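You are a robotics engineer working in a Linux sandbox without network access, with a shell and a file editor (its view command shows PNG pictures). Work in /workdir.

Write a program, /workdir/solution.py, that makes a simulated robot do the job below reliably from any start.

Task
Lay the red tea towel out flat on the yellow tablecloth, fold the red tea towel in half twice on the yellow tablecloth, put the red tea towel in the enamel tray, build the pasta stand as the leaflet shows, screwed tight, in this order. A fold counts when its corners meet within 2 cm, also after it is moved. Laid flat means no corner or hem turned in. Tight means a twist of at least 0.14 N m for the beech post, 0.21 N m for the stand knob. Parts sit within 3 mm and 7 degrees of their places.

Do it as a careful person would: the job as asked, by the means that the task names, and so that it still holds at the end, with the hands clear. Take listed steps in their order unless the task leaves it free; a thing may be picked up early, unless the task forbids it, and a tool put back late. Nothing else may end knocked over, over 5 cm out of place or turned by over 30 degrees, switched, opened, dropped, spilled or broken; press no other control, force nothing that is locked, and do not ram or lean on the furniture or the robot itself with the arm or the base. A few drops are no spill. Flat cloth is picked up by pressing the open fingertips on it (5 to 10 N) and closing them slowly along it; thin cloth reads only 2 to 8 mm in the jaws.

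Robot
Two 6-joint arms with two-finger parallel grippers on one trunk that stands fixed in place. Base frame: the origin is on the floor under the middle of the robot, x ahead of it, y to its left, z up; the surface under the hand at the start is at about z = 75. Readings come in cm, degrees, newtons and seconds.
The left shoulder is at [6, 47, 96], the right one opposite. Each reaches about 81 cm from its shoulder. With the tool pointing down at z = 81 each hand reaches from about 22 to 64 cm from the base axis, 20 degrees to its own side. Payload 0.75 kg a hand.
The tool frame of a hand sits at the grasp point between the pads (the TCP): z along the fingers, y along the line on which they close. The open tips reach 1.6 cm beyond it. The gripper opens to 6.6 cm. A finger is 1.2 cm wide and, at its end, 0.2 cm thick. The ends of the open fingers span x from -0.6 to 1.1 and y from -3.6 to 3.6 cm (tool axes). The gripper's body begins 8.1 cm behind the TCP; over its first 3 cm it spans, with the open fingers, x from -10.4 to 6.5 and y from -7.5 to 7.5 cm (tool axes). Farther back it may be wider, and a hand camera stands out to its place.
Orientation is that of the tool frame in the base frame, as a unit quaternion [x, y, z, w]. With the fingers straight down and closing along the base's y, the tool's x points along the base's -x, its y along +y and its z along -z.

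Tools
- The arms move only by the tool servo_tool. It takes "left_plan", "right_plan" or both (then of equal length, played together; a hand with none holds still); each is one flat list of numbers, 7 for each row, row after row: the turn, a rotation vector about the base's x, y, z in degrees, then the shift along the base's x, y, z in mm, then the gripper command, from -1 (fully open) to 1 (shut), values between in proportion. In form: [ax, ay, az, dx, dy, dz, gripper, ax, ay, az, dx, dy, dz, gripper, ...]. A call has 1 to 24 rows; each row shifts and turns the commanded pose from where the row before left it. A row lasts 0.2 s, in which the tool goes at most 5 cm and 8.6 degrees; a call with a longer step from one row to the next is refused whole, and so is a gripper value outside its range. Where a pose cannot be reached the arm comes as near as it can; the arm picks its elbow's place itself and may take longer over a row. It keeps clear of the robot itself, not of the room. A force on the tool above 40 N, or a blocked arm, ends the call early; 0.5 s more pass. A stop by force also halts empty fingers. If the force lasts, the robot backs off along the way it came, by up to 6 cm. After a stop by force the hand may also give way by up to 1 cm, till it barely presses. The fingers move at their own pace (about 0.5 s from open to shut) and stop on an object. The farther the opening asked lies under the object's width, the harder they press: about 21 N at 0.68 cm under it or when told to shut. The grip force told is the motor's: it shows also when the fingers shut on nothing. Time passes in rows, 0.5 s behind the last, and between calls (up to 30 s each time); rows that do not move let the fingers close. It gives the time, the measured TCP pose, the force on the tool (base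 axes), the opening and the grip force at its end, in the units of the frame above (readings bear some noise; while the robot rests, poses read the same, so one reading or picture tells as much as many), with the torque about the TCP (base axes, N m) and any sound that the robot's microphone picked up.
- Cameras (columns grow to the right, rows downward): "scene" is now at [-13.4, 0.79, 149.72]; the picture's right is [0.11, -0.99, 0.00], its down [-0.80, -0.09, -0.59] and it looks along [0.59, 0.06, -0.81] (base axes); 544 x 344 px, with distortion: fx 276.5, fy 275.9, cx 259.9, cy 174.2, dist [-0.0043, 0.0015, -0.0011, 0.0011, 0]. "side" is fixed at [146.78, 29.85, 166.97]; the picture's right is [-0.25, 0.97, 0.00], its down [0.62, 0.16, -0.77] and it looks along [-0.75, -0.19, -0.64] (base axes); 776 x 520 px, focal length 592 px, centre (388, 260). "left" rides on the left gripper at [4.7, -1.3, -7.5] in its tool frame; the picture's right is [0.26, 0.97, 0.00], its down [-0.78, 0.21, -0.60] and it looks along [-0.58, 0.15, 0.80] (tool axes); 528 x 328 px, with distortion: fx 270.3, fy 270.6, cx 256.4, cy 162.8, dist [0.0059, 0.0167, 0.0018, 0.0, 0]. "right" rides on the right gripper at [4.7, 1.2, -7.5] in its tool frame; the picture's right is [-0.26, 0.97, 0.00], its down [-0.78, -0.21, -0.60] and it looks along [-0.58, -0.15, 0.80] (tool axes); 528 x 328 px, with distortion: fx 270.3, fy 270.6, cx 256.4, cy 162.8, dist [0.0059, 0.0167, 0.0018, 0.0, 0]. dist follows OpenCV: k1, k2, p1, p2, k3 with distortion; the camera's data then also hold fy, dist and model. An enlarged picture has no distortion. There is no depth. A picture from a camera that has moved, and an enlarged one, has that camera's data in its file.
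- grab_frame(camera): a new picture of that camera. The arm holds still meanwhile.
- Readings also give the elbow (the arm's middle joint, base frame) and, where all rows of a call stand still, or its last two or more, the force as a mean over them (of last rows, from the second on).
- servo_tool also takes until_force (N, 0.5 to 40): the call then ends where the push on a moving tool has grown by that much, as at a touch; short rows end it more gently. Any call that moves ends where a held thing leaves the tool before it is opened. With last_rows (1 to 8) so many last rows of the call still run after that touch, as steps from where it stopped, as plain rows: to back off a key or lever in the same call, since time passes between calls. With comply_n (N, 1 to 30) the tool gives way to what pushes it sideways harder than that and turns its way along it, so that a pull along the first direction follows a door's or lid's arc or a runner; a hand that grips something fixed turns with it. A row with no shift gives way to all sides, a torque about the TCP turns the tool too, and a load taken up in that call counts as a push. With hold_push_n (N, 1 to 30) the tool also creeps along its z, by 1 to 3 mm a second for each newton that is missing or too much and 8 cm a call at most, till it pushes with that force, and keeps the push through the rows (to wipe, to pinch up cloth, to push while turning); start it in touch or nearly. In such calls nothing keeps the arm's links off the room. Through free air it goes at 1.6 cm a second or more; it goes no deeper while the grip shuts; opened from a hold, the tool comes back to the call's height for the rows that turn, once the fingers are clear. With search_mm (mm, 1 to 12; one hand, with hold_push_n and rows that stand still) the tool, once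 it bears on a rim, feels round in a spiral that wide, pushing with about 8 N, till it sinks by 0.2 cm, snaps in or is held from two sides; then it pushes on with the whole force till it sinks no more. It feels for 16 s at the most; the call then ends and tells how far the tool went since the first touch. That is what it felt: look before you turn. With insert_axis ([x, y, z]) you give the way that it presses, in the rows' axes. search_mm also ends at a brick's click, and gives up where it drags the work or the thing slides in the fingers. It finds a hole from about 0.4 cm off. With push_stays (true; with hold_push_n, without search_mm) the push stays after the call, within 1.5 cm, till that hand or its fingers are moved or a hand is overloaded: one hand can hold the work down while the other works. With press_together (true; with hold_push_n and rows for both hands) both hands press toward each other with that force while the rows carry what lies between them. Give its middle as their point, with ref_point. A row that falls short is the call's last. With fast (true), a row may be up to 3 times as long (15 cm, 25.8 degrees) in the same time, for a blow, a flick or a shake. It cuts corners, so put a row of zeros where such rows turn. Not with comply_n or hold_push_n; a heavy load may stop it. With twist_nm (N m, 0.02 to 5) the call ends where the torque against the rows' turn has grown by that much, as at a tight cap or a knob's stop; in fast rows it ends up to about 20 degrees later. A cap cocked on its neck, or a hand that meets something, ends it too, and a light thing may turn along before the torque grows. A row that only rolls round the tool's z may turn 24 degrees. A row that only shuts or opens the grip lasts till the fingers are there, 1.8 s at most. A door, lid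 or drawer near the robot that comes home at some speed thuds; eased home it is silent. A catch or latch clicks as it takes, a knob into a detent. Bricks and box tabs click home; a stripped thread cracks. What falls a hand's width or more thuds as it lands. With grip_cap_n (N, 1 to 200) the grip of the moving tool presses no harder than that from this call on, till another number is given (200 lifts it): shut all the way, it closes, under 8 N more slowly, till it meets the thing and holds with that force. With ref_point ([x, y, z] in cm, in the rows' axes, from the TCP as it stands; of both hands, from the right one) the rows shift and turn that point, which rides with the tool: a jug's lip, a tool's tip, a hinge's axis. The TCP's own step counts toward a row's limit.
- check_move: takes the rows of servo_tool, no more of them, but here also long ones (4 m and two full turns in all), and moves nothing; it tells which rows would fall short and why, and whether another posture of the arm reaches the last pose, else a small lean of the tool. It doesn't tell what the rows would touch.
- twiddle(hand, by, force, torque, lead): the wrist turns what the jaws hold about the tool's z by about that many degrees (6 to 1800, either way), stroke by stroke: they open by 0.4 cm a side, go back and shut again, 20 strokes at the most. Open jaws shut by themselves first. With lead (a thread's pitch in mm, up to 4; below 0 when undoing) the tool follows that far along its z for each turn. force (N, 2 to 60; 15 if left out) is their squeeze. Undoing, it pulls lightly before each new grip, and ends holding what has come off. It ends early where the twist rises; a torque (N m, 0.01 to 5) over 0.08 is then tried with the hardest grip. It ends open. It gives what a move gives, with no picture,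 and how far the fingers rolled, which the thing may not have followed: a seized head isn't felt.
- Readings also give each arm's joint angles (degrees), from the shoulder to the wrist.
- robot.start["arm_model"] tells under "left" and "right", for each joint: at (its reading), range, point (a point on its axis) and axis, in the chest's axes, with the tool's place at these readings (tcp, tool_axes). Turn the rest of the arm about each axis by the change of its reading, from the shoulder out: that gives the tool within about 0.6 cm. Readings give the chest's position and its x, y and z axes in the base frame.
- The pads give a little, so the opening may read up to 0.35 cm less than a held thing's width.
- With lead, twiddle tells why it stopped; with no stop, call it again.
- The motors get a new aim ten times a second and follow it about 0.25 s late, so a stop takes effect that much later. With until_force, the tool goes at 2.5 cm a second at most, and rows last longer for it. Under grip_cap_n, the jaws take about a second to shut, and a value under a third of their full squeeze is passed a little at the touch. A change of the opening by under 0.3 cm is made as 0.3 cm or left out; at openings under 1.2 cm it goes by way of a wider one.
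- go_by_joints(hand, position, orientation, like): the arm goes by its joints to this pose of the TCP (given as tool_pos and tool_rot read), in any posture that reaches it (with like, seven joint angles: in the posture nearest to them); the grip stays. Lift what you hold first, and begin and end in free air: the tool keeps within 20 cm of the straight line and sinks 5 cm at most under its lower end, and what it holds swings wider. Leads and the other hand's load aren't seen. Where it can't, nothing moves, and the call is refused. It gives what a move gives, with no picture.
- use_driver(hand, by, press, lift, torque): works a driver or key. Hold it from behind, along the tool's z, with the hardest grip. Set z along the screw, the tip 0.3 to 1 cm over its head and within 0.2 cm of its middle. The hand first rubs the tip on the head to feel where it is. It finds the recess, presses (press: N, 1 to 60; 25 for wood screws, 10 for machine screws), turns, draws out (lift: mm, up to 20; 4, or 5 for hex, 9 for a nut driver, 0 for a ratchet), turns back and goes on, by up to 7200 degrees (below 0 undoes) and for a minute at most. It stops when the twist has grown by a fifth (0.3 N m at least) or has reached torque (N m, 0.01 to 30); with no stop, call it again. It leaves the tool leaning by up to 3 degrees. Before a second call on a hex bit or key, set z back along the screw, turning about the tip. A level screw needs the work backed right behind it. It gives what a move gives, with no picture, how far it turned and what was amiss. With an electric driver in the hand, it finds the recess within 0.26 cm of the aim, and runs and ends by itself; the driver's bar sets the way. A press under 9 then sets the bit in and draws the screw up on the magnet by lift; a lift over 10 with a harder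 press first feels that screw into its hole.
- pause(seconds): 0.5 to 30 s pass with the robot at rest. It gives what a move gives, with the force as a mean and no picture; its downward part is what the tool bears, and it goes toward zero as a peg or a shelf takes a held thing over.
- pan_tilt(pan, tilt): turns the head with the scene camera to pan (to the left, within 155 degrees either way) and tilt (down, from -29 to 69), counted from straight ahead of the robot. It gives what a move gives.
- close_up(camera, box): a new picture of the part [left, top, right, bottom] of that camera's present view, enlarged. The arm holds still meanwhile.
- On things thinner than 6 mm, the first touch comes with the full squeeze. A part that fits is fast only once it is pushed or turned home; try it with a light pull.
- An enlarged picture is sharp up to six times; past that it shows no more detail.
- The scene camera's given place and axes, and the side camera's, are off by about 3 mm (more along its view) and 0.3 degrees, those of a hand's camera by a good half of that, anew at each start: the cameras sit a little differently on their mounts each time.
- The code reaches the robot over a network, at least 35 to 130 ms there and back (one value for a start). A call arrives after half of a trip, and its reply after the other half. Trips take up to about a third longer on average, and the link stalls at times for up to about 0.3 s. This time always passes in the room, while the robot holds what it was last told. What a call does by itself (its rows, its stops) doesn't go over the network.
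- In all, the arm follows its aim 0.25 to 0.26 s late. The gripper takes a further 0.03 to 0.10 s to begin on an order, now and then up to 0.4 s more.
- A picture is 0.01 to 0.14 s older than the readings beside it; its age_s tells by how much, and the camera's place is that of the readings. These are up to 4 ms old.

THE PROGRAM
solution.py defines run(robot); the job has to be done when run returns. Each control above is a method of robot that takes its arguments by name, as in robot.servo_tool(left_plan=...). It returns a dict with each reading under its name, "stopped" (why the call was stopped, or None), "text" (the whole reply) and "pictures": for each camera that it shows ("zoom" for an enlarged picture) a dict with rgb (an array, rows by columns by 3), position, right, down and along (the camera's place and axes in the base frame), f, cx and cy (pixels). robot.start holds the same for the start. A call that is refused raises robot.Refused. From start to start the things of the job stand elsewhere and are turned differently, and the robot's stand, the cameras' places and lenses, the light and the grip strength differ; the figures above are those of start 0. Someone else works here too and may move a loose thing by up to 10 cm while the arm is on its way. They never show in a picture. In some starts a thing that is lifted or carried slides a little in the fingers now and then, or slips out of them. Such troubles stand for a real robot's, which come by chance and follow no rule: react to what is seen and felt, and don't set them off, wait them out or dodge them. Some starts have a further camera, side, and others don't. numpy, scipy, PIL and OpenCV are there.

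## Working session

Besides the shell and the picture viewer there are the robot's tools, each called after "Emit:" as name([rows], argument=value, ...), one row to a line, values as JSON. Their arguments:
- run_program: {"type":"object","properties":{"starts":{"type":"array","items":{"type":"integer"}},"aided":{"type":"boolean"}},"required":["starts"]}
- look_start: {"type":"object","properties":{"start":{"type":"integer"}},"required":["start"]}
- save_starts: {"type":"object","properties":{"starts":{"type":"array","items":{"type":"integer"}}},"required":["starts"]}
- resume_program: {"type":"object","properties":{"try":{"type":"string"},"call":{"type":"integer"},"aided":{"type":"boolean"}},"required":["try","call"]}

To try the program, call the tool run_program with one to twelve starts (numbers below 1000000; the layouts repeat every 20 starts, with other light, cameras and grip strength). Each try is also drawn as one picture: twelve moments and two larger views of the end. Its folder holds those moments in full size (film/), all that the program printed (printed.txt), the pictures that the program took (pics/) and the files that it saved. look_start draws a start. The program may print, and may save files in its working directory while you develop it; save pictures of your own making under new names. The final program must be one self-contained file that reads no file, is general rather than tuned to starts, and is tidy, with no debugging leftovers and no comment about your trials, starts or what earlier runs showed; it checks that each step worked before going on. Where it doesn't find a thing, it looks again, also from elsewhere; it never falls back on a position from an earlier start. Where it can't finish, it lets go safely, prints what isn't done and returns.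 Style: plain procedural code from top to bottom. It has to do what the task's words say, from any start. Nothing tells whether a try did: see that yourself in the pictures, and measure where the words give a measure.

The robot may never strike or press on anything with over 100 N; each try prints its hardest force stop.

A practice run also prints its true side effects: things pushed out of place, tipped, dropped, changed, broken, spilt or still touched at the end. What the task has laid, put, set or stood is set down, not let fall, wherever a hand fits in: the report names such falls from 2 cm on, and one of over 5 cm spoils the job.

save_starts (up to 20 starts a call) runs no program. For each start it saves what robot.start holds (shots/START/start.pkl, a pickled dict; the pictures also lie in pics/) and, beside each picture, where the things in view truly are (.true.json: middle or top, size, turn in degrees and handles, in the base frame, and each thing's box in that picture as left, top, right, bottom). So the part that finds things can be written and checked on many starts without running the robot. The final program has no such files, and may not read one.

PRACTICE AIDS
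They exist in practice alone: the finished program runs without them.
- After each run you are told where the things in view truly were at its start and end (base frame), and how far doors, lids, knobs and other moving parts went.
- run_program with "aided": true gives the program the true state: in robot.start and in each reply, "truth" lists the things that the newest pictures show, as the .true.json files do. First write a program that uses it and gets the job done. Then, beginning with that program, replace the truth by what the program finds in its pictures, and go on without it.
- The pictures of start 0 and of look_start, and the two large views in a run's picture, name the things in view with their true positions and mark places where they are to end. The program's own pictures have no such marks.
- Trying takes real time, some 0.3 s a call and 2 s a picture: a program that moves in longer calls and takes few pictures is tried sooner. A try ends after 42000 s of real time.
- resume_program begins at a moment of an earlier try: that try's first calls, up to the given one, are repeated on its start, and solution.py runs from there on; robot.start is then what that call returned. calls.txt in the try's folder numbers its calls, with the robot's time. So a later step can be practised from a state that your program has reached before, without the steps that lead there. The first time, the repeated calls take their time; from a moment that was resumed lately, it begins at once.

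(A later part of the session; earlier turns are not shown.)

```bash
cd /workdir && cat src/core.py
```

```text
import cv2
import numpy as np
from scipy import fft
from scipy.optimize import least_squares
from scipy.spatial import ConvexHull
from scipy.spatial.transform import Rotation

# Lengths are in cm and angles in degrees, in the base frame as the scene camera sees it.
HANDS = ("left", "right")
JOINTS = [0, 1, 3, 4, 5, 6]
UP = np.array([0.0, 0.0, 1.0])
ORIGIN = np.zeros(3)
LEVEL = np.eye(3)
TABLE = 75.0
OPEN = 6.6
TIP = 1.6
REACH = 59.5  # from the shoulder to the wrist
PLAY = np.array([0.12, 1.05, 0.33, 0.1, 0.12, 0.12])  # how far each joint trails its aim by friction

S = {}  # what is known of the robot and the things


class Failed(Exception):
    """A step could not be done."""


# ---------------------------------------------------------------- geometry

def vec(*a):
    return np.array(a, float)


def unit(v):
    v = np.asarray(v, float)
    return v / (np.linalg.norm(v, axis=-1, keepdims=True) + 1e-12)


def norm(v):
    return float(np.linalg.norm(v))


def rot(v):
    """Rotation matrix of a rotation vector."""
    return cv2.Rodrigues(np.radians(np.asarray(v, float)))[0]


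def rotvec(R):
    return Rotation.from_matrix(R).as_rotvec(degrees=True)


def turn_onto(a, b):
    """The smallest rotation that takes the direction a to b."""
    normal = np.cross(unit(a), unit(b))
    return rot(unit(normal) * angle(a, b))


def angle(a, b):
    return float(np.degrees(np.arccos(np.clip(unit(a) @ unit(b), -1, 1))))


def heading(yaw):
    return vec(np.cos(np.radians(yaw)), np.sin(np.radians(yaw)), 0)


def bearing(v):
    return float(np.degrees(np.arctan2(v[1], v[0])))


def wrap(a, period=360):
    return (a + period / 2) % period - period / 2


def at_height(p, z):
    return vec(p[0], p[1], z)


def apart(a, b):
    """Level distance."""
    return float(np.hypot(a[0] - b[0], a[1] - b[1]))


def tool(yaw, lean=0.0):
    """Fingers down, the hand camera looking toward yaw, the fingers leaning that way by lean."""
    return rot(yaw * UP) @ rot((0, -lean, 0)) @ np.diag([-1.0, 1.0, -1.0])


# ---------------------------------------------------------------- arm model

def forward(hand, q):
    """Tool position, tool axes and Jacobian at the joint angles q, as the motors tell them."""
    m = S["model"][hand]
    R, t = LEVEL, ORIGIN
    axes, points = [], []
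    for a, c, d in zip(m["axis"], m["point"], q - m["at"]):
        axes.append(R @ a)
        points.append(R @ c + t)
        turn = rot(a * d)
        R, t = R @ turn, t + R @ (c - turn @ c)
    p, axes = R @ m["tcp"] + t, np.array(axes)
    return p, R @ m["axes"], np.vstack([np.radians(np.cross(axes, p - np.array(points))).T, axes.T])


def actual(hand, q, errors=None):
    """The same for the real arm: errors holds its joint offsets, its base's shift and tilt, and its sag."""
    e = S["errors"][hand] if errors is None else errors
    upper, fore, wrist = np.sin(np.radians([q[1] + 11, q[1] + q[2], q[1] + q[2] + q[4]]))
    p, R, J = forward(hand, q + e[:6] + vec(0, e[11] * (upper + fore - 1.4) / 2, e[12] * (fore - 1), 0, e[13] * wrist, 0))
    tilt = rot((e[9], e[10], 0))
    return tilt @ (p - shoulder(hand)) + shoulder(hand) + e[6:9], tilt @ R, J


def shoulder(hand):
    return S["model"][hand]["point"][1]


def inverse(hand, p, R, q, model=actual, stiff=0.3):
    """Joint angles near q for a tool pose, and whether they reach it."""
    low, high = S["model"][hand]["range"].T
    weight = vec(1, 1, 1, stiff, stiff, stiff)
    q = np.array(q, float)
    for _ in range(40):
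        p0, R0, J = model(hand, q)
        e = np.r_[p - p0, rotvec(R @ R0.T)] * weight
        if norm(e) < 0.002:
            break
        J = J * weight[:, None]
        step = np.linalg.solve(J.T @ J + 1e-4 * np.eye(6), J.T @ e)
        q = np.clip(q + step * min(1, 20 / (abs(step).max() + 1e-9)), low + 3, high - 3)
    return q, norm(e) < 0.05


def posture(hand, p, R):
    """Joint angles with the elbow up and the wrist bent down for a tool pose, or None."""
    m = S["model"][hand]
    way = bearing(p - 20 * R[:, 2] - shoulder(hand))
    base = m["at"][0] + wrap(way - bearing(m["point"][4] - shoulder(hand))) * np.sign(m["axis"][0][2])
    seeds = [vec(base, 25, 70, 0, 70, roll) for roll in range(-150, 151, 30)]
    q, reached = inverse(hand, p, R, min(seeds, key=lambda s: norm(rotvec(forward(hand, s)[1] @ R.T))))
    return q if reached and q[2] > 18 and q[4] > 12 and abs(q[3]) < 110 else None


def setup(robot):
    start = robot.start
    S.clear()
    S.update(robot=robot, model={}, errors={}, mount={}, lens={}, q={}, slack={}, grip={}, opening={}, force={}, sights={})
    origin, axes = vec(*start["chest position"]), np.array(start["chest axes"], float).T
    for hand in HANDS:
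        m = start["arm_model"][hand]
        S["model"][hand] = dict(
            at=vec(*m["at"])[JOINTS], range=np.array(m["range"])[JOINTS],
            point=np.array(m["point"])[JOINTS] @ axes.T + origin, axis=unit(np.array(m["axis"])[JOINTS] @ axes.T),
            tcp=axes @ m["tcp"] + origin, axes=Rotation.from_matrix(axes @ np.array(m["tool_axes"]).T).as_matrix())
        S["errors"][hand], S["slack"][hand], S["sights"][hand] = np.zeros(14), np.zeros(6), []
        S["grip"][hand] = start[hand + "_opening"]
    note(start)


def note(reply):
    """Keeps the readings of a reply; the joint angles are sharpened by the finer tool readings."""
    for hand in HANDS:
        if hand + "_tool_pos" in reply:
            q = vec(*reply[hand + "_joint angles"])[JOINTS]
            p, R, J = forward(hand, q)
            e = np.r_[reply[hand + "_tool_pos"] - p, rotvec(Rotation.from_quat(reply[hand + "_tool_rot"]).as_matrix() @ R.T)]
            weight = vec(5, 5, 5, 1, 1, 1)
            J = J * weight[:, None]
            S["q"][hand] = q + np.linalg.solve(J.T @ J + np.eye(6), J.T @ (e * weight))
            S["opening"][hand] = reply[hand + "_opening"]
            S["force"][hand] = vec(*reply.get(hand + "_mean force", reply[hand + "_contact_force"]))
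            S["reply"] = reply
    return reply


def call(name, **args):
    return note(getattr(S["robot"], name)(**args))


def pose(hand):
    return actual(hand, S["q"][hand])[:2]


# ---------------------------------------------------------------- moving

def rows_between(a, b, opening):
    """Rows of servo_tool from the aim a to the aim b."""
    turn, shift = rotvec(b[1] @ a[1].T), 10 * (b[0] - a[0])
    n = int(max(norm(turn) / 8.4, norm(shift) / 48)) + 1
    return [[float(v) for v in (*turn / n, *shift / n, np.clip(1 - 2 * opening / OPEN, -1, 1))]] * n


def follow(ways, openings=None, rest=1, free=True, **options):
    """Takes the arms along ways, {hand: [joint angles, ...]}, leading each joint by its friction.

    With free false, what an arm falls short of its way is remembered as the push that it keeps up.
    """
    S["grip"].update(openings or {})
    plans, aims = {}, {}
    for hand, way in ways.items():
        q, slack = S["q"][hand], S["slack"][hand]
        aim, plans[hand] = forward(hand, q + slack), []
        for k, step in enumerate(way):
            lead = np.clip(np.clip(slack, -PLAY, PLAY) + PLAY * (step - q) / 0.03, -PLAY, PLAY)
            for target in [q + lead] * int(k == 0 and abs(lead - slack).max() > 0.5) + [step + lead]:
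                ahead = forward(hand, target)
                plans[hand] += rows_between(aim, ahead, S["grip"][hand])
                aim = ahead
            q, slack = step, lead
        aims[hand] = q + slack
    count = max(len(rows) for rows in plans.values()) + rest
    for hand, rows in plans.items():
        rows += rows_between((ORIGIN, LEVEL), (ORIGIN, LEVEL), S["grip"][hand]) * (count - len(rows))
    for first in range(0, count, 24):
        reply = call("servo_tool", **{hand + "_plan": sum(rows[first:first + 24], []) for hand, rows in plans.items()}, **options)
        if reply["stopped"]:
            break
    for hand in ways:
        slack = aims[hand] - S["q"][hand]
        S["slack"][hand] = np.zeros(6) if reply["stopped"] else np.clip(slack, -PLAY, PLAY) if free else slack
    return reply


def lines(paths, step=3.0):
    """Joint angles along straight lines from where the tools are through their poses, {hand: [(p, R), ...]}, in step."""
    paths = {hand: [pose(hand), *poses] for hand, poses in paths.items()}
    ways = {hand: [S["q"][hand]] for hand in paths}
    for leg in range(1, min(map(len, paths.values()))):
        legs = {hand: (*path[leg - 1], path[leg][0] - path[leg - 1][0], rotvec(path[leg][1] @ path[leg - 1][1].T)) for hand, path in paths.items()}
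        n = int(max(max(norm(by) / step, norm(turn) / min(7.5, 4 * step)) for _, _, by, turn in legs.values())) + 1
        for hand, (p, R, by, turn) in legs.items():
            for k in range(1, n + 1):
                q, reached = inverse(hand, p + by * k / n, rot(turn * k / n) @ R, ways[hand][-1])
                if not reached and norm(actual(hand, q)[0] - p - by * k / n) > 0.7:
                    raise Failed(f"the {hand} arm does not reach {np.round(p + by).tolist()}")
                ways[hand].append(q)
    return {hand: way[1:] for hand, way in ways.items()}


def carry(paths, step=2.5, least=0.08):
    """Takes what the hands hold along their paths, and tells whether they still hold it."""
    ways = lines(paths, step)
    for _ in range(4):
        stopped = follow(ways)["stopped"]
        if not stopped or min(S["opening"][hand] for hand in ways) < least:
            break
        done = int(np.argmin(sum(np.linalg.norm(np.array(way) - S["q"][hand], axis=1) for hand, way in ways.items())))
        ways = {hand: way[min(done + 1, len(way) - 1):] for hand, way in ways.items()}
    return min(S["opening"][hand] for hand in ways) >= least


def straight(hand, poses, step=3.0):
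    return lines({hand: poses}, step)[hand]


def move(hand, p, R=None, step=3.0, opening=None, **options):
    R = pose(hand)[1] if R is None else R
    return follow({hand: straight(hand, [(np.array(p, float), R)], step)}, None if opening is None else {hand: opening}, **options)


def shift(hand, by, **options):
    return move(hand, pose(hand)[0] + by, **options)


def swing(hand, p, R, step=4.0, opening=None):
    """Goes through free air by the joints, never lower than the lower of both ends."""
    goal = posture(hand, np.array(p, float), R)
    if goal is None:
        raise Failed(f"the {hand} arm does not reach {np.round(p).tolist()}")
    q0, (p0, _) = S["q"][hand], pose(hand)
    n = int(max(1.2 * norm(p - p0) / step, abs(goal - q0).max() / (2 * step))) + 1
    way = []
    for k in range(1, n + 1):
        q = q0 + (goal - q0) * k / n
        here, axes, _ = actual(hand, q)
        way.append(inverse(hand, at_height(here, max(here[2], p0[2] + (p[2] - p0[2]) * k / n)), axes, q)[0])
    return follow({hand: way}, None if opening is None else {hand: opening})


def drawn_in(hand, p, R):
    """The point p, drawn level toward the shoulder as far as it takes to reach it."""
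    arm = p - 20 * R[:, 2] - shoulder(hand)
    room = np.sqrt(REACH ** 2 - arm[2] ** 2)
    return p - at_height(arm, 0) * max(0, 1 - room / apart(arm, ORIGIN))


def rise(hand, height, step=4.0, **options):
    here, R = pose(hand)
    if here[2] < height - 0.5:
        levels = np.linspace(here[2], height, int((height - here[2]) / step) + 2)[1:]
        follow({hand: straight(hand, [(drawn_in(hand, at_height(here, z), R), R) for z in levels], step + 1)}, **options)


def travel(hand, p, R, height, step=4.0, opening=None):
    """Goes up to height, across, and down to the pose."""
    rise(hand, height, step, rest=0)
    levels = np.linspace(max(height, p[2]), p[2], int(max(height - p[2], 0) / step) + 2)
    swing(hand, drawn_in(hand, at_height(p, levels[0]), R), R, step, opening)
    if norm(pose(hand)[0] - p) > 0.8:
        follow({hand: straight(hand, [(drawn_in(hand, at_height(p, z), R), R) for z in levels[1:-1]] + [(p, R)], step + 1)})


def settle(hand, p, R, within=0.06, point=ORIGIN, tries=6):
    """Brings the tool, and most exactly its point (tool axes), to the pose against the joints' friction."""
    for _ in range(tries):
        here, axes, J = actual(hand, S["q"][hand])
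        off, turned = p + R @ point - here - axes @ point, rotvec(R @ axes.T)
        if norm(off) < within and norm(turned) < 0.35 + 3 * within:
            return True
        if norm(off) > 0.6 or norm(turned) > 1.5:
            move(hand, p, R, step=0.8)
            continue
        J = np.vstack([J[:3] + np.radians(np.cross(J[3:].T, axes @ point)).T, 0.09 * J[3:]])
        wanted, best = np.r_[off, 0.09 * turned], None
        for choice in range(1, 64):
            used = np.array([choice >> j & 1 for j in range(6)], bool)
            step = np.zeros(6)
            step[used] = np.linalg.lstsq(J[:, used], wanted, rcond=None)[0]
            jumps = np.maximum(0.14 - abs(step), 0) * used * np.linalg.norm(J, axis=0)
            cost = norm(J @ step - wanted) ** 2 + jumps @ jumps + 1e-4 * used.sum()
            if best is None or cost < best[0]:
                best = cost, step
        follow({hand: [S["q"][hand] + best[1]]})
    return False


def reach(hand, p, R=None, within=0.4, step=3.0, **options):
    """Moves straight to a pose, and moves on if the soft joints leave the tool short of it."""
    R = pose(hand)[1] if R is None else R
    for _ in range(3):
        reply = move(hand, p, R, step, **options)
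        if reply["stopped"] or norm(pose(hand)[0] - p) < within:
            break
    return reply


def still(openings):
    """Rows in which only the fingers move."""
    return sum((rows_between((ORIGIN, LEVEL), (ORIGIN, LEVEL), opening)[0] for opening in openings), [])


def pushed(hand, way):
    """Notes that the joints are loaded by a push of the tool along way."""
    torque = actual(hand, S["q"][hand])[2][:3].T @ unit(way)
    S["slack"][hand] = PLAY * np.clip(torque / 0.1, -1, 1)


def grip(hand, opening, **options):
    """Moves only the fingers, and returns the opening that they reach."""
    S["grip"][hand] = opening
    call("servo_tool", **{hand + "_plan": still([opening] * 2)}, **options)
    return S["opening"][hand]
```

```bash
cd /workdir && cat src/vision.py
```

```text
# ---------------------------------------------------------------- pictures

def prepared(picture):
    pic = dict(picture)
    pic["eye"] = np.array(pic["position"], float)
    pic["axes"] = Rotation.from_matrix(np.array([pic["right"], pic["down"], pic["along"]], float).T).as_matrix()
    pic["size"] = vec(*pic["rgb"].shape[1::-1])
    return pic


def project(pic, points):
    """Pixel places (whole numbers are pixel middles) of points in the base frame."""
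    c = (np.asarray(points, float) - pic["eye"]) @ pic["axes"]
    depth = np.maximum(c[..., 2], 0.5)
    x, y = c[..., 0] / depth, c[..., 1] / depth
    if pic.get("dist") is not None:
        k1, k2, p1, p2, k3 = pic["dist"]
        r2 = np.minimum(x * x + y * y, 4)
        s = 1 + r2 * (k1 + r2 * (k2 + r2 * k3))
        x, y = x * s + 2 * p1 * x * y + p2 * (r2 + 2 * x * x), y * s + p1 * (r2 + 2 * y * y) + 2 * p2 * x * y
    return np.stack([pic["cx"] - 0.5 + pic["f"] * x, pic["cy"] - 0.5 + pic.get("fy", pic["f"]) * y], -1)


def rays(pic, pixels):
    pixels = np.asarray(pixels, float)
    K = np.array([[pic["f"], 0, pic["cx"] - 0.5], [0, pic.get("fy", pic["f"]), pic["cy"] - 0.5], [0, 0, 1]])
    dist = np.array(pic["dist"], float) if pic.get("dist") is not None else None
    xy = cv2.undistortPoints(pixels.reshape(-1, 1, 2), K, dist).reshape(pixels.shape)
    return unit(np.concatenate([xy, np.ones_like(xy[..., :1])], -1) @ pic["axes"].T)


def on_level(pic, pixels, z):
    """Where the lines of sight through pixels meet the height z."""
    d = rays(pic, pixels)
    return pic["eye"] + d * ((z - pic["eye"][2]) / d[..., 2:])


def sample(image, pixels):
    shape = pixels.shape[:-1]
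    flat = pixels.reshape(shape[0], -1, 2).astype(np.float32)
    out = cv2.remap(image, flat[..., 0], flat[..., 1], cv2.INTER_LINEAR, borderMode=cv2.BORDER_REPLICATE)
    return out.reshape(shape + image.shape[2:])


def inside(pic, pixels, margin=0):
    return ((pixels >= margin) & (pixels <= pic["size"] - 1 - margin)).all(-1)


# ---------------------------------------------------------------- shapes and their edges

def across(axis):
    """Two unit vectors at right angles to axis and to each other."""
    u = unit(np.cross(axis, np.eye(3)[np.argmin(abs(axis))]))
    return u, np.cross(axis, u)


def drum(a, b, radius, rims=(1, 1), sides=True):
    """A cylinder from a to b; rims tells which of its ends show as edges."""
    a, b = np.array(a, float), np.array(b, float)
    axis = unit(b - a)
    u, v = across(axis)
    angles = np.arange(16) * np.pi / 8
    normals = np.vstack([np.outer(np.cos(angles), u) + np.outer(np.sin(angles), v), axis, -axis])
    offsets = normals @ a + np.r_[np.full(16, radius * 0.97), norm(b - a), 0]
    return dict(circles=[(c, axis, radius) for c, shown in zip((a, b), rims) if shown],
                tubes=[(a, b, radius)] if sides else [], hull=(normals, offsets))


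def ring(centre, axis, radius):
    return dict(circles=[(np.array(centre, float), np.array(axis, float), radius)])


def octagon(radius, low, high):
    """An upright eight-sided block; radius goes to the middle of its faces."""
    corners = np.array([heading(22.5 + 45 * k) for k in range(8)]) * radius / np.cos(np.pi / 8)
    lines = [(corners[k] + z * UP, corners[k - 1] + z * UP) for k in range(8) for z in (low, high)]
    lines += [(c + low * UP, c + high * UP) for c in corners]
    normals = np.array([heading(45 * k) for k in range(8)] + [UP, -UP])
    return dict(lines=lines, hull=(normals, np.r_[np.full(8, radius), high, -low]))


def block(corners):
    """The convex body round the corners; it only hides things."""
    faces = np.unique(ConvexHull(corners).equations.round(6), axis=0)
    return dict(hull=(faces[:, :3], -faces[:, 3]))


def placed(shapes, p, R):
    """The shapes turned by R and shifted by p."""
    out = []
    for s in shapes:
        t = dict(circles=[(R @ c + p, R @ n, r) for c, n, r in s.get("circles", ())],
                 tubes=[(R @ a + p, R @ b + p, r) for a, b, r in s.get("tubes", ())],
                 lines=[(R @ a + p, R @ b + p) for a, b in s.get("lines", ())])
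        if "hull" in s:
            normals = s["hull"][0] @ R.T
            t["hull"] = normals, s["hull"][1] + normals @ p
        out.append(t)
    return out


def hidden(points, eye, shapes):
    """Which points have one of the shapes between them and the eye."""
    out = np.zeros(len(points), bool)
    for s in shapes:
        if "hull" in s:
            normals, offsets = s["hull"]
            room = offsets - 0.015 - points @ normals.T
            speed = (eye - points) @ normals.T
            t = room / np.where(abs(speed) < 1e-9, 1e-9, speed)
            enter = np.where(speed < 0, t, 0).max(1).clip(0)
            leave = np.where(speed >= 0, t, 1).min(1).clip(None, 1)
            out |= enter < leave
    return out


def edges(pic, shapes, covers=(), spacing=5):
    """Points on the visible edges of shapes, their pixels, and the edges' normals in the picture."""
    eye, points, ways = pic["eye"], [np.zeros((0, 3))], [np.zeros((0, 3))]

    def count(length, at):
        return int(np.clip(length * pic["f"] / max(norm(at - eye), 3) / spacing, 4, 120))

    for s in shapes:
        lines = list(s.get("lines", ()))
        for a, b, r in s.get("tubes", ()):
            axis = unit(b - a)
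            toward = eye - a - axis * ((eye - a) @ axis)
            c = min(r / (norm(toward) + 1e-9), 1)
            for side in (-1, 1):
                offset = r * (c * unit(toward) + side * np.sqrt(1 - c * c) * np.cross(axis, unit(toward)))
                lines.append((a + offset, b + offset))
        for a, b in lines:
            n = count(norm(b - a), (a + b) / 2)
            points.append(a + np.outer((np.arange(n) + 0.5) / n, b - a))
            ways.append(np.tile(unit(b - a), (n, 1)))
        for c, axis, r in s.get("circles", ()):
            u, v = across(axis)
            angles = np.linspace(0, 2 * np.pi, max(16, count(6.3 * r, c)), endpoint=False)
            points.append(c + r * (np.outer(np.cos(angles), u) + np.outer(np.sin(angles), v)))
            ways.append(np.outer(-np.sin(angles), u) + np.outer(np.cos(angles), v))
    points, ways = np.vstack(points), np.vstack(ways)
    pixels = project(pic, points)
    keep = inside(pic, pixels, 3) & ~hidden(points, eye, [*shapes, *covers, *pic.get("covers", ())])
    points, ways, pixels = points[keep], ways[keep], pixels[keep]
    along = unit(project(pic, points + 0.01 * ways) - pixels)
    return points, pixels, along[:, ::-1] * (1, -1)


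def slopes(pic, blur=1.2):
    """The picture's colour gradients, in a scale that weighs dark and bright parts alike."""
    if ("slopes", blur) not in pic:
        rgb = np.sqrt(pic["rgb"].astype(np.float32) + 8)
        grey = rgb.mean(-1)
        layers = cv2.GaussianBlur(np.dstack([grey, 1.5 * (rgb[..., 0] - rgb[..., 1]), 1.2 * (rgb[..., 1] - rgb[..., 2])]), (0, 0), blur)
        pic["slopes", blur] = [cv2.Sobel(layers, cv2.CV_32F, *d, scale=blur / 8) for d in ((1, 0), (0, 1))]
    return pic["slopes", blur]


def edge_strength(pic, pixels, normals, blur=1.2):
    """How clearly an edge with the given normal runs through each pixel, from 0 to 1."""
    gx, gy = (sample(g, pixels) for g in slopes(pic, blur))
    nx, ny = normals[..., :1], normals[..., 1:]
    through = np.linalg.norm(gx * nx + gy * ny, axis=-1)
    aside = np.linalg.norm(gy * nx - gx * ny, axis=-1)
    strength = np.maximum(through - 1.2 * aside, 0)
    return strength / (strength + 0.22), through


def best_shift(pic, pixels, normals, reach):
    """The shift of up to reach pixels that lays most of the given edge points on edges."""
    step = max(1.5, reach / 14)
    blur = max(1.2, round(step * 0.7))
    line = np.arange(-reach, reach + 0.1, step)
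    shifts = np.stack(np.meshgrid(line, line), -1).reshape(-1, 2)
    every = slice(None, None, len(pixels) // 200 + 1)
    score = edge_strength(pic, shifts[:, None] + pixels[every], normals[None, every], blur)[0].mean(1)
    return shifts[np.argmax(score * (1 - 0.1 * (shifts ** 2).sum(1) / reach ** 2))], step


def fit(pics, shapes, p, R, loose, reach, covers=(), frame=LEVEL):
    """Moves the shapes from the pose p, R onto the edges in the pictures.

    loose gives how far off the pose may be along (cm) and about (degrees) the axes of frame, and
    reach how far to search (cm). Returns the pose, the share of the outline that was found, and how
    firmly the edges hold each of the six ways to move.
    """
    loose = np.array(loose, float) + 1e-4
    p0, R0, x = np.array(p, float), R, np.zeros(6)
    reaches = [reach * pic["f"] / norm(p0 - pic["eye"]) for pic in pics]
    share, widths = 0.0, None
    for turn in range(10):
        p, R = p0 + frame @ x[:3], rot(frame @ x[3:]) @ R0
        now = placed(shapes, p, R)
        rows, gaps, weights, found = [], [], [], []
        for k, pic in enumerate(pics):
            points, pixels, normals = edges(pic, now, covers)
            if len(points) < 8:
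                continue
            moves = [np.tile(a, (len(points), 1)) for a in frame.T] + [np.radians(np.cross(a, points - p)) for a in frame.T]
            rows.append(np.stack([((project(pic, points + 0.01 * m) - pixels) * normals).sum(1) * 100 for m in moves], 1))
            if turn == 0:
                shift, step = best_shift(pic, pixels, normals, max(reaches[k], 3))
                widths = max(widths or 0, 3 * step, min(reaches[k] / 3, 14))
                gaps.append(normals @ shift)
                weights.append(np.ones(len(points)))
                continue
            width = max(widths * 0.7 ** (turn - 1), 2.0)
            offsets = np.arange(-np.ceil(2 * width), np.ceil(2 * width) + 0.1, 0.5)
            strength, slope = edge_strength(pic, pixels[:, None] + offsets[:, None] * normals[:, None], normals[:, None])
            peak = (slope >= np.roll(slope, 1, 1)) & (slope >= np.roll(slope, -1, 1))
            peak[:, [0, -1]] = False
            best = np.argmax(peak * strength * np.exp(-0.5 * (offsets / width) ** 2), 1)
            each = np.arange(len(points))
            a, b, c = (slope[each, np.clip(best + d, 0, len(offsets) - 1)] for d in (-1, 0, 1))
            gap = offsets[best] + 0.25 * np.clip((a - c) / (a - 2 * b + c - 1e-9), -1, 1)
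            weight = (peak * strength)[each, best]
            gaps.append(gap)
            weights.append(weight ** 2 / (1 + (2 * gap / width) ** 2))
            found.append((weight > 0.25) & (abs(gap) < 2))
        if not rows:
            return p0, R0, 0.0, np.zeros((6, 6))
        A, gaps, weights = np.vstack(rows), np.concatenate(gaps), np.concatenate(weights) * 0.5
        prior, firmness = 1 / loose ** 2, A.T @ (A * weights[:, None])
        x += np.linalg.solve(firmness + np.diag(prior), A.T @ (weights * gaps) - prior * x)
        share = float(np.concatenate(found).mean()) if found else 0.0
    return p0 + frame @ x[:3], rot(frame @ x[3:]) @ R0, share, firmness


# ---------------------------------------------------------------- the hands as the cameras see them

def finger_edges(opening):
    lines = []
    for side in (-1, 1):
        near, far, root, outer, back = (vec(x, side * (opening / 2 + y), z) for x, y, z in (
            (0.84, 0, 1.6), (-0.13, 0, 1.6), (-1.76, 0.45, -3), (0.84, 0.17, 1.6), (1.41, 1.4, -1.2)))
        lines += [(near + 0.15 * (far - near), far + 0.15 * (near - far)),
                  (far + 0.06 * (root - far), root), (outer + 0.06 * (back - outer), back)]
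    return [dict(lines=lines)]


def finger_bodies(opening):
    bodies = []
    for side in (-1, 1):
        for corners in ([(0.95, -0.08, 1.72), (-0.25, -0.08, 1.72), (0.95, 0.3, 1.72), (-0.25, 0.3, 1.72), (2.2, 0.1, -3),
                         (1.9, 2.4, -3), (-1.9, 0.35, -3), (-1.9, 2.4, -3), (-3.0, 0.6, -6.2), (-3.0, 3, -6.2), (0, 0.6, -6.2)],
                        [(x, y, z) for y in (0.45, 2.6) for x, z in ((1.6, -2.5), (2.6, -3.8), (2.9, -4.6), (2.7, -5.6), (1.6, -7), (-1, -7))]):
            bodies.append(block([(x, side * (opening / 2 + y), z) for x, y, z in corners]))
    return bodies


def box_corners(xs, ys, zs):
    return [(x, y, z) for x in xs for y in ys for z in zs]


def hand_bodies(hand):
    """What of a hand and its forearm may hide things from another camera."""
    p, R = pose(hand)
    elbow = vec(*S["reply"][hand + "_elbow"])
    bodies = finger_bodies(S["opening"][hand]) + [
        block(box_corners((-3, 3), (-7.7, 7.7), (-10, -7))), block(box_corners((-3.5, 3.5), (-3.5, 3.5), (-23, -9))),
        block(box_corners((-10.8, -3), (-2.6, 2.6), (-14, -7.5))), block(box_corners((3, 6.6), (-2.6, 2.6), (-10, -6.8)))]
    arm = [drum(p - 20 * R[:, 2], elbow, 4, (0, 0), False), drum(elbow, shoulder(hand), 4, (0, 0), False)]
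    return placed(bodies, p, R) + arm


def mount_cameras(start):
    """Where each hand camera sits on its tool: as it is told, and as it is, judged by the fingers that it shows."""
    for hand in HANDS:
        pic = prepared(start["pictures"][hand])
        p, R, _ = forward(hand, S["q"][hand])
        told = R.T @ (pic["eye"] - p), R.T @ pic["axes"]
        S["mount"][hand] = dict(told=told, eye=told[0], axes=told[1], tries=[])
        S["lens"][hand] = pic
    S["lens"]["scene"] = prepared(start["pictures"]["scene"])


def check_mount(hand, pic):
    """Corrects the camera's place on the tool by where the open fingers lie in its picture."""
    mount = S["mount"][hand]
    view = dict(pic, eye=mount["told"][0], axes=mount["axes"], covers=())
    off, _, share, _ = fit([view], finger_edges(S["opening"][hand]), ORIGIN, LEVEL, (0.3, 0.3, 0.3, 0, 0, 0), 0.7)
    if share > 0.75:
        mount["tries"].append(mount["told"][0] - off)
        mount["eye"] = np.median(mount["tries"], 0)


def aimed(camera, picture):
    """A picture with its camera where that really is, and with the hands that may hide things in it."""
    pic = prepared(picture)
    if camera == "scene":
        pic["covers"] = hand_bodies("left") + hand_bodies("right")
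        return pic
    mount = S["mount"][camera]
    R = pic["axes"] @ mount["told"][1].T
    pic["q"] = inverse(camera, pic["eye"] - R @ mount["told"][0], R, S["q"][camera], forward)[0]
    pic["hand"], pic["opening"], pic["others"] = camera, S["opening"][camera], hand_bodies(other(camera))
    return mounted(pic)


def mounted(pic):
    """Sets a hand camera's picture where the arm model puts that camera."""
    mount, (p, R, _) = S["mount"][pic["hand"]], actual(pic["hand"], pic["q"])
    pic["eye"], pic["axes"] = p + R @ mount["eye"], R @ mount["axes"]
    pic["covers"] = placed(finger_bodies(pic["opening"]), p, R) + pic["others"]
    return pic


def other(hand):
    return HANDS[1 - HANDS.index(hand)]


def whole_view(camera):
    """The camera's whole view as it stands now, without taking a picture."""
    if camera == "scene":
        return S["lens"]["scene"]
    p, R = pose(camera)
    return dict(S["lens"][camera], eye=p + R @ S["mount"][camera]["eye"], axes=R @ S["mount"][camera]["axes"])


def look(camera, points=None, margin=1.0):
    """A new picture; with points, enlarged to show them and margin cm round them."""
    if points is not None:
        view, points = whole_view(camera), np.atleast_2d(points)
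        pixels = project(view, points)
        room = margin * view["f"] / norm(points.mean(0) - view["eye"])
        low, high = np.maximum(pixels.min(0) - room, 0), np.minimum(pixels.max(0) + room, view["size"])
        share = max(((high - low) / view["size"]).max(), 1 / 6)
        if share < 0.85:
            size = share * view["size"]
            corner = np.clip((low + high - size) / 2, 0, view["size"] - size)
            box = [int(v) for v in np.r_[corner, corner + size].round()]
            return aimed(camera, call("close_up", camera=camera, box=box)["pictures"]["zoom"])
    return aimed(camera, call("grab_frame", camera=camera)["pictures"][camera])


def point_head(pan, tilt):
    call("pan_tilt", pan=pan, tilt=tilt)
    S["lens"]["scene"] = prepared(call("grab_frame", camera="scene")["pictures"]["scene"])


def viewpoint(hand, target, yaw, lean, distance, slant=22):
    """The tool pose from which the hand camera has target at that distance, clear of the fingers."""
    R = tool(yaw, lean)
    eye = S["mount"][hand]["eye"]
    way = unit(vec(-np.tan(np.radians(slant)), -eye[1] / 9, 1))
    return target - R @ (eye + distance * way), R


def park(*hands):
    """Takes hands up and out of the scene camera's way."""
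    for hand in hands or HANDS:
        side = np.sign(shoulder(hand)[1])
        p = shoulder(hand) + vec(25, 8 * side, 9)
        if apart(pose(hand)[0], p) > 3:
            travel(hand, p, tool(15 * side), S.get("clear", p[2]) if apart(pose(hand)[0], p) > 12 else p[2])
```

```bash
cd /workdir && cat src/parts.py src/cloth.py src/towel.py
```

```text
# ---------------------------------------------------------------- the parts of the stand

def stack(*pieces):
    """Cylinders on the z axis, each as (from, to, radius, rims)."""
    return [drum(low * UP, high * UP, radius, rims) for low, high, radius, rims in pieces]


# Each part has its own z along its axis, and its origin at its lower end (a rod: in its middle).
SHAPES = dict(
    foot=stack((0.05, 1.9, 6.5, (1, 1)), (2.0, 3.35, 0.4, (1, 0))),
    hub=[octagon(2.78, 0, 2.2), ring(2.2 * UP, UP, 0.64)] + [ring(2.78 * heading(45 * k) + 1.1 * UP, heading(45 * k), 0.53) for k in range(8)],
    washer=stack((0, 0.4, 1.3, (1, 1))) + [ring(0.4 * UP, UP, 0.35)],
    knob=stack((0, 1.3, 0.95, (1, 0)), (1.7, 2.55, 1.48, (1, 1))),
    post=stack((0, 19.85, 1.1, (1, 1)), (19.85, 22.0, 0.6, (0, 1)), (22.0, 23.65, 0.3, (0, 1))),
    rod=stack((-7.1, 7.1, 0.5, (1, 1))))
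LYING = ("post", "rod")
BEYOND = dict(post=stack((-4, -0.3, 1.1, (0, 0)), (20.3, 24, 1.1, (0, 0))),  # where the sides of a long part must have ended
              rod=stack((-10.5, -7.6, 0.5, (0, 0)), (7.6, 10.5, 0.5, (0, 0))))
SPOTS = dict(  # points on each part whose colour tells it from other things
    foot=[4 * heading(45 * k) + 2 * UP for k in range(8)], hub=[1.7 * heading(45 * k) + 2.2 * UP for k in range(8)],
    washer=[0.85 * heading(45 * k) + 0.4 * UP for k in range(8)], knob=[0.9 * heading(45 * k) + 2.3 * UP for k in range(8)],
    post=[z * UP for z in range(2, 18, 2)], rod=[z * UP for z in np.linspace(-6, 6, 8)])
CLEAR = dict(foot=0.62, hub=0.38, washer=0.72, knob=0.68, post=0.66, rod=0.72)  # the share of its outline that a part has to show
USUAL = dict(foot=0.9, hub=0.9, washer=1.7, knob=0.9, post=2.7, rod=2.1)  # height of the origin over the table as the kit is laid out


def lying(yaw):
    """The axes of a part that lies level and points toward yaw."""
    return rot(yaw * UP) @ rot((0, 90, 0))


def extent(kind, p, R):
    """Points that span the part."""
    return np.array([c + r * side * a for s in placed(SHAPES[kind], p, R) for c, n, r in s["circles"] for a in across(n) for side in (-1, 1)])


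def top_view(pic, z, cell, area):
    """The picture laid on the level z: its rows run along x and its columns along y. Also the places and which of them it shows."""
    x, y = np.meshgrid(np.arange(*area[0], cell), np.arange(*area[1], cell), indexing="ij")
    points = np.dstack([x, y, np.full_like(x, z)])
    pixels = project(pic, points)
    return sample(pic["rgb"], pixels), points, inside(pic, pixels, 1)


def seen_area(pic, z):
    corners = on_level(pic, np.array([(0, 0), (1, 0), (0, 1), (1, 1)]) * pic["size"], z)
    return [(max(corners[:, k].min(), low), min(corners[:, k].max(), high)) for k, (low, high) in enumerate(((15, 80), (-50, 78)))]


def candidates(pic, kind, count):
    """The poses of a part whose outlines fit the picture's edges best."""
    z, cell = TABLE + USUAL[kind], dict(post=0.25, foot=0.25, rod=0.17).get(kind, 0.14)
    level = z + SPOTS[kind][0][2] * (kind not in LYING)
    rgb, points, shown = top_view(pic, level, cell, seen_area(pic, level))
    gx, gy = slopes(dict(rgb=rgb), 1.3)
    field = ((gy + 1j * gx) ** 2).sum(-1) * shown
    field /= abs(field) + 0.04
    middle = at_height(points[shown].mean(0), z)
    poses = dict(post=[lying(a) for a in range(0, 360, 3)], rod=[lying(a) for a in range(0, 180, 3)],
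                 hub=[rot(a * UP) for a in (0, 15, 30)]).get(kind, [LEVEL])
    size = [cv2.getOptimalDFTSize(n + 180) for n in field.shape]
    spectrum, best, which = fft.fft2(field.astype(np.complex64), size), np.zeros(field.shape), np.zeros(field.shape, int)
    for k, R in enumerate(poses):
        pattern, total = np.zeros(size, np.complex64), None
        for shapes, weight in ((SHAPES[kind], 1), (BEYOND.get(kind, ()), -1)):
            _, pixels, normals = edges(dict(pic, covers=()), placed(shapes, middle, R), spacing=1.5)
            if len(pixels):
                at, total = on_level(pic, pixels, level), total or len(pixels)
                along = unit(on_level(pic, pixels + normals[:, ::-1] * (0.1, -0.1), level) - at)
                cells = tuple(np.round((at - middle)[:, :2] / cell).astype(int).T)
                np.add.at(pattern, cells, -weight * (along[:, 0] + 1j * along[:, 1]) ** 2 / total)
        score = fft.ifft2(spectrum * fft.fft2(pattern).conj()).real[:field.shape[0], :field.shape[1]]
        which[score > best] = k
        best = np.maximum(best, score)
    found = []
    rows, columns = np.nonzero((best == cv2.dilate(best, np.ones((9, 9)))) & (best > 0.15))
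    for k in np.argsort(-best[rows, columns])[:400]:
        p, R = at_height(points[rows[k], columns[k]], z), poses[which[rows[k], columns[k]]]
        if len(found) < count and not any(overlap(kind, (p, R), f) for f in found) and right_colour(pic, kind, p, R):
            found.append((p, R, best[rows[k], columns[k]]))
    return [f for f in found if inside(pic, project(pic, extent(kind, *f[:2]))).all()]


def overlap(kind, a, b):
    gap = a[0] - b[0]
    if kind in LYING:
        return abs(gap @ a[1][:, 2]) < 12 and norm(np.cross(gap, a[1][:, 2])) < 1.6 or norm(gap) < 2
    return norm(gap) < 2


def colour(pic, kind, p, R):
    """Of the points on a part: brightness, and green and blue as shares of red."""
    pixels = project(pic, p + np.array(SPOTS[kind]) @ R.T)
    r, g, b = sample(pic["rgb"], pixels[:, None])[:, 0].T + 5.0
    return r, g / r, b / r


def right_colour(pic, kind, p, R):
    bright, green, blue = (np.median(c) for c in colour(pic, kind, p, R))
    if kind == "knob":
        return np.sort(colour(pic, kind, p, R)[1])[-3] < 0.7 and blue > 0.6 * green
    if kind in LYING:
        return bright > 110 and 0.66 < green < 1.02 and blue < 0.93 * green
    if kind == "foot":
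        return bright > 120 and blue > 0.75
    hole = project(pic, p + np.array([0.15 * heading(90 * k) * k / 2 + SPOTS[kind][0][2] * UP for k in range(5)]) @ R.T)
    return green > 0.6 and sample(pic["rgb"], hole[:, None])[..., 0].min() < 0.62 * bright


def refine(pics, kind, p, R, reach=0.5, sink=0.0, covers=()):
    """The pose of a part that stands or lies level, from pictures, and the share of its outline found."""
    spin = dict(hub=10, post=4, rod=5).get(kind, 0)
    return fit(pics, SHAPES[kind], p, R, (1, 1, sink, 0, 0, spin), reach, covers)[:3]


def search(pics, kind, count=1, taken=()):
    """Finds up to count parts of a kind in pictures of the scene camera, and checks each in a close-up."""
    hopes = sorted((c for pic in pics for c in candidates(pic, kind, count + len(taken) + 4)), key=lambda c: -c[2])
    found, tried, views = [], list(taken), []
    for p, R, _ in hopes:
        if len(found) == count or len(tried) > len(taken) + count + 3 or any(overlap(kind, (p, R), t) for t in tried):
            continue
        tried.append((p, R))
        points = extent(kind, p, R)
        view = next((v for v in views if inside(v, project(v, points), 8).all()), None) or look("scene", points, 3)
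        views.append(view)
        p, R, share = refine([view], kind, p, R)
        if share > CLEAR[kind] and right_colour(view, kind, p, R):
            found.append((p, R))
    return found


def known_shapes(but=None):
    return [s for name, (p, R) in S["parts"].items() if name != but for s in placed(SHAPES[kind_of(name)], p, R)]


def kind_of(name):
    return name.split()[0]


# ---------------------------------------------------------------- finding the arms' errors

def sight(pic, reach):
    """Notes where the known parts put the camera of a hand's picture."""
    centre = np.mean([p for p, _ in S["parts"].values()], 0)
    shapes, tries = placed(known_shapes(), -centre, LEVEL), []
    for roll in (0, -2.5, 2.5, -5, 5)[:5 if reach > 1.5 else 1]:
        tries.append(fit([pic], shapes, centre, rot(roll * pic["axes"][:, 2]), (1, 1, 1, 4, 4, 4), reach))
    p, R, share, firmness = fit([pic], shapes, *max(tries, key=lambda t: t[2])[:2], (2, 2, 2, 6, 6, 6), 0.2)
    values, vectors = np.linalg.eigh(firmness)
    weight = vectors * np.sqrt(1 / (1 / np.maximum(values, 1e-6) + 0.06 ** 2))
    pic["sight"] = (R.T @ (pic["eye"] - p) + centre, R.T @ pic["axes"], centre, weight) if share > 0.5 else None
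    return share


def solve_errors(hand):
    """The errors of an arm that explain best where its camera was seen to be."""
    mount = S["mount"][hand]
    likely = vec(0.7, 1, 1, 2, 2, 2, 0.6, 0.6, 0.6, 0.4, 0.4, 0.6, 0.6, 0.6)

    def misfit(errors):
        out = [errors / likely]
        for pic in S["sights"][hand]:
            if pic["sight"]:
                eye, axes, centre, weight = pic["sight"]
                p, R, _ = actual(hand, pic["q"], errors)
                turn = R @ mount["axes"] @ axes.T
                out.append(np.r_[turn @ (centre - eye) + p + R @ mount["eye"] - centre, rotvec(turn)] @ weight)
        return np.concatenate(out)

    result = least_squares(misfit, S["errors"][hand], loss="soft_l1", f_scale=2)
    S["errors"][hand] = result.x
    return result.fun[14:]


def calibrate(hand, views):
    """Looks at the known parts from several postures and works out the arm's errors."""
    centre = np.mean([p for p, _ in S["parts"].values()], 0)
    for dx, dy, yaw, lean, distance in views:
        p, R = viewpoint(hand, centre + vec(dx, dy, 0), yaw, lean, distance)
        p = drawn_in(hand, p, R)
        if posture(hand, p, R) is not None:
            swing(hand, p, R)
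            pic = look(hand)
            check_mount(hand, pic)
            sure = sum(bool(old["sight"]) for old in S["sights"][hand]) > 1
            sight(mounted(pic), 1.2 if sure else 2.5)
            S["sights"][hand].append(pic)
            solve_errors(hand)
    for pic in S["sights"][hand]:
        sight(mounted(pic), 0.6)
    return solve_errors(hand)


def table_views():
    """Pictures of the scene camera that cover the whole work area."""
    return [look("scene", box_corners((22, 70), ys, (TABLE,))) for ys in ((-44, 16), (6, 66))]


def survey():
    """Finds all parts of the stand."""
    park()
    point_head(8, 50)
    views, S["parts"] = table_views(), {}
    for kind in SHAPES:
        for k, found in enumerate(search(views, kind, 8 if kind == "rod" else 1)):
            S["parts"][f"rod {k}" if kind == "rod" else kind] = found


VIEWS = dict(right=((3, 0, 0, 0, 25), (3, 2, 95, 0, 25), (3, 10, 50, 30, 30), (0, -6, -35, 10, 22), (5, -2, 130, 0, 23), (5, 0, -60, -10, 27), (0, 10, 75, 40, 28)),
             left=((3, 10, -50, 0, 24), (3, 10, -120, 5, 26), (0, 8, -80, 30, 34), (3, 13, 5, 0, 25), (3, 10, -40, 30, 30), (3, 14, -90, 0, 27), (3, 14, -165, 0, 25)))


# ---------------------------------------------------------------- seeing the towel

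AREA, CELL = ((16, 80), (-2, 70)), 0.2
TOWEL = (37.5, 27.1)
TRAY, RIM = (24.6, 19.1), 2.9


def disc(radius):
    n = 2 * int(round(radius / CELL)) + 1
    return cv2.getStructuringElement(cv2.MORPH_ELLIPSE, (n, n))


def cells(points):
    """Rows and columns in a map of the area."""
    return (np.asarray(points)[..., :2] - vec(AREA[0][0], AREA[1][0])) / CELL


def places(cells, z=TABLE):
    xy = np.asarray(cells) * CELL + vec(AREA[0][0], AREA[1][0])
    return np.concatenate([xy, np.full_like(xy[..., :1], z)], -1)


def largest(mask):
    """The outline of the largest patch of a map, as rows and columns."""
    outlines = cv2.findContours(mask.astype(np.uint8), cv2.RETR_EXTERNAL, cv2.CHAIN_APPROX_NONE)[0]
    return max(outlines, key=cv2.contourArea)[:, 0, ::-1] if outlines else np.zeros((0, 2), int)


def filled(outline, like):
    return cv2.fillPoly(np.zeros(like.shape[:2], np.uint8), [np.round(outline[:, ::-1]).astype(np.int32)], 1) > 0


def tints(rgb, shown):
    """How much redder, bluer and lighter than the tablecloth each place is."""
    r, g, b = np.log(cv2.GaussianBlur(rgb.astype(np.float32) + 6, (0, 0), 0.7)).transpose(2, 0, 1)
    yellow = shown & (r - g < 0.35) & (g - b > 0.2) & (r > 4.7)
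    return [c - np.median(c[yellow if yellow.any() else shown]) for c in (r - g, b - g, r)]


def table_map(pic, z=TABLE + 0.2):
    """Maps of where the picture shows the towel and the bare tablecloth."""
    rgb, _, shown = top_view(pic, z, CELL, AREA)
    redder, bluer, lighter = tints(rgb, shown)
    red = shown & (redder > 0.3) & (bluer > 0.12) & (lighter > -1.1)
    checks = largest(cv2.morphologyEx(red.astype(np.uint8), cv2.MORPH_CLOSE, disc(1.3)))
    towel = np.zeros_like(red)
    if len(checks) > 40:
        core = filled(checks, red)
        near = cv2.dilate(core.astype(np.uint8), disc(1.0)) > 0
        usual = np.median(bluer[core])
        pale = (bluer > 0.55 * usual) & (bluer < usual + 0.09) & (lighter > -0.33)
        towel = filled(largest(cv2.morphologyEx((core | near & pale).astype(np.uint8), cv2.MORPH_OPEN, disc(0.2))), red)
    bare = shown & (abs(redder) < 0.2) & (bluer < 0.13 + 0.25 * np.minimum(lighter, 0))
    return dict(towel=towel, bare=bare, shown=shown, rgb=rgb, tints=(redder, bluer, lighter))


def four_corners(outline):
    """The four points of an outline that span the most of it, counter-clockwise from above."""
    hull = outline[ConvexHull(outline).vertices].astype(float)
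    gap = hull[None] - hull[:, None]
    side = gap[:, :, None, 0] * gap[:, None, :, 1] - gap[:, :, None, 1] * gap[:, None, :, 0]
    a, c = np.unravel_index(np.argmax(side.max(2) - side.min(2)), side.shape[:2])
    return hull[[a, side[a, c].argmin(), c, side[a, c].argmax()]]


def tray_in(pic):
    """The middle of the tray and the way its length points, from its blue rim; or None."""
    m = table_map(pic, TABLE + RIM)
    redder, bluer, lighter = m["tints"]
    white = (m["shown"] & (bluer > 0.2) & (redder < 0.02) & (lighter > -0.45) & ~m["towel"]).astype(np.uint8)
    outline = largest(cv2.morphologyEx(white, cv2.MORPH_OPEN, disc(1.5)))
    if len(outline) < 200:
        return None
    dish = filled(outline[ConvexHull(outline).vertices], white)
    blue = np.clip(bluer - redder - np.median((bluer - redder)[dish]), 0, 0.2)
    box = cv2.boxPoints(cv2.minAreaRect(outline.astype(np.float32)))
    way = bearing(max(box[1] - box[0], box[2] - box[1], key=norm))
    best = at_height(places(box.mean(0)), TABLE), wrap(way, 180)
    for step in (0.5, 0.15):
        line = np.arange(-6, 7) * step
        tries = [(best[0] + vec(x, y, 0), best[1] + 2 * a) for x in line for y in line for a in line[::2]]
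        scores = sample(cv2.GaussianBlur(blue, (0, 0), 0.8 * step / CELL), cells([border(*t, TRAY, 2) for t in tries])[..., ::-1]).mean(1)
        best = tries[np.argmax(scores)]
    return best if scores.max() > 0.03 else None


def rectangle(middle, yaw, size):
    """Corners counter-clockwise from the near right one."""
    return middle + np.array([a * size[0] * heading(yaw) + b * size[1] * heading(yaw + 90) for a, b in ((-1, -1), (1, -1), (1, 1), (-1, 1))]) / 2


def border(middle, yaw, size, gap=0.0):
    """Points along the sides of a rectangle, but not within gap of its corners."""
    corners = rectangle(middle, yaw, size)
    ends = [(a + gap * unit(b - a), b - gap * unit(b - a)) for a, b in zip(corners, np.roll(corners, -1, 0))]
    return np.vstack([np.linspace(a, b, 14) for a, b in ends])


# ---------------------------------------------------------------- handling the towel

def leaning(hand, p, yaw, spare=1.0):
    """A tool pose at p with the fingers down; where it is too far for that, leaning away from the shoulder."""
    out = bearing(p - shoulder(hand))
    for lean in range(0, 62, 2):
        R = tool(out + wrap(yaw - out, 180) * max(0, 1 - lean / 25), lean)
        if norm(p - 20 * R[:, 2] - shoulder(hand)) < REACH - spare:
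            break
    return R


def tips(p, height):
    """The tool's place with its fingertips at that height over the table."""
    return at_height(p, TABLE + TIP + height)


def press(spots, openings, push=7, **options):
    """Sets the fingertips on the table, {hand: (p, R)}, and moves the fingers through openings while they press."""
    for hand, (p, R) in spots.items():
        travel(hand, tips(p, 3.5), R, TABLE + 8, 4.5, openings[0])
        reach(hand, tips(p, 0.8), R, 0.6, 2.0)
    call("servo_tool", **{hand + "_plan": still(openings) for hand in spots}, hold_push_n=push, insert_axis=[0, 0, -1], **options)
    for hand in spots:
        S["grip"][hand] = openings[-1]
        pushed(hand, -UP)


def pinch(spots, width=4.5):
    """Pinches up the cloth, and tells whether each hand has some."""
    press(spots, [width] * 6 + list(np.linspace(width, 0, 9)[1:]) + [0, 0])
    return min(S["opening"][hand] for hand in spots) > 0.08


def let_go(*hands, width=4.5, lift=6):
    S["grip"].update({hand: width for hand in hands})
    call("servo_tool", **{hand + "_plan": still([width] * 2) for hand in hands})
    follow(lines({hand: [(drawn_in(hand, pose(hand)[0] + lift * UP, pose(hand)[1]), pose(hand)[1])] for hand in hands}), rest=0)


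def aside(hand="left"):
    """Takes a hand just out of the scene camera's view of the towel."""
    side = np.sign(shoulder(hand)[1])
    travel(hand, shoulder(hand) + (vec(25, 13, -3) if side > 0 else vec(20, 22, 0)), tool(25 if side > 0 else 50), TABLE + 8, step=4.7)


def see_towel(z=TABLE + 0.2, hidden_corner=None):
    pic = look("scene", box_corners((21, 68), (5, 56), (TABLE,)))
    m = table_map(pic, z)
    m["outline"], m["pic"] = largest(m["towel"]), pic
    m["corners"] = places(four_corners(m["outline"] if hidden_corner is None else np.vstack([m["outline"], cells(hidden_corner)])))
    return m


def matched(corners, goal):
    """The corners in the order in which they lie nearest to those of goal."""
    return min((np.roll(corners, k, 0) for k in range(4)), key=lambda c: ((c - goal) ** 2).sum())


def inward_at(corners, k):
    return unit(unit(corners[k - 1] - corners[k]) + unit(corners[k - 3] - corners[k]))


def move_tray(tray, goal):
    """Slides the tray by its outer wall."""
    (p0, R0), (p1, R1) = ((at_height(c + heading(yaw + 90) * TRAY[1] / 2, TABLE + RIM + 0.2), tool(yaw)) for c, yaw in (tray, goal))
    travel("left", p0 + 4 * UP, R0, TABLE + 10, opening=4)
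    reach("left", p0, R0, step=1.5)
    grip("left", 0)
    reach("left", p1 + 0.2 * UP, R1, step=1.2)
    let_go("left")


def drag(p, across, path, turn=0.0):
    """The left hand pinches the cloth at p, closing along across, and takes its fingertips along path: (point, height), ..."""
    R = leaning("left", tips(p, 1), bearing(across) + 90)
    yaw, held = bearing(-R[:, 0]), pinch({"left": (p, R)})
    log('  pinch', p, S['opening']['left'], pose('left')[0] - p)
    if held:
        spots = [tips(*spot) for spot in [(p, 1.5), *path]]
        held = carry({"left": [(q, leaning("left", q, yaw + turn * k / len(path))) for k, q in enumerate(spots)]})
        log('  end', S['opening']['left'], pose('left')[0] - spots[-1], S['force']['left'])
    let_go("left")
    aside()
    return held


def pull_corner(corners, goal, k, lift=0.0):
    """Draws a corner of the towel out to its place."""
    now, then = inward_at(corners, k), inward_at(goal, k)
    p, end = corners[k] + 1.8 * now, goal[k] + 3.6 * then
    return drag(p, now, [((p + end) / 2 + 0.25 * lift * then, lift)] * (lift > 0) + [(end, 2.3)], wrap(bearing(then) - bearing(now)))


def free_hem(corners, k, toward):
    """Lifts the towel inside its corner k, so that what is rolled under there falls out, and lays it down toward another corner."""
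    inward = unit(corners[toward] - corners[k])
    p = corners[k] + 6.5 * inward + 2.2 * unit(corners[(2 * k - toward) % 4] - corners[k])
    return drag(p, inward, [(p + 2 * inward, 6), (p + 4 * inward, 10), (p + 7 * inward, 6), (p + 9 * inward, 2.5)])
```

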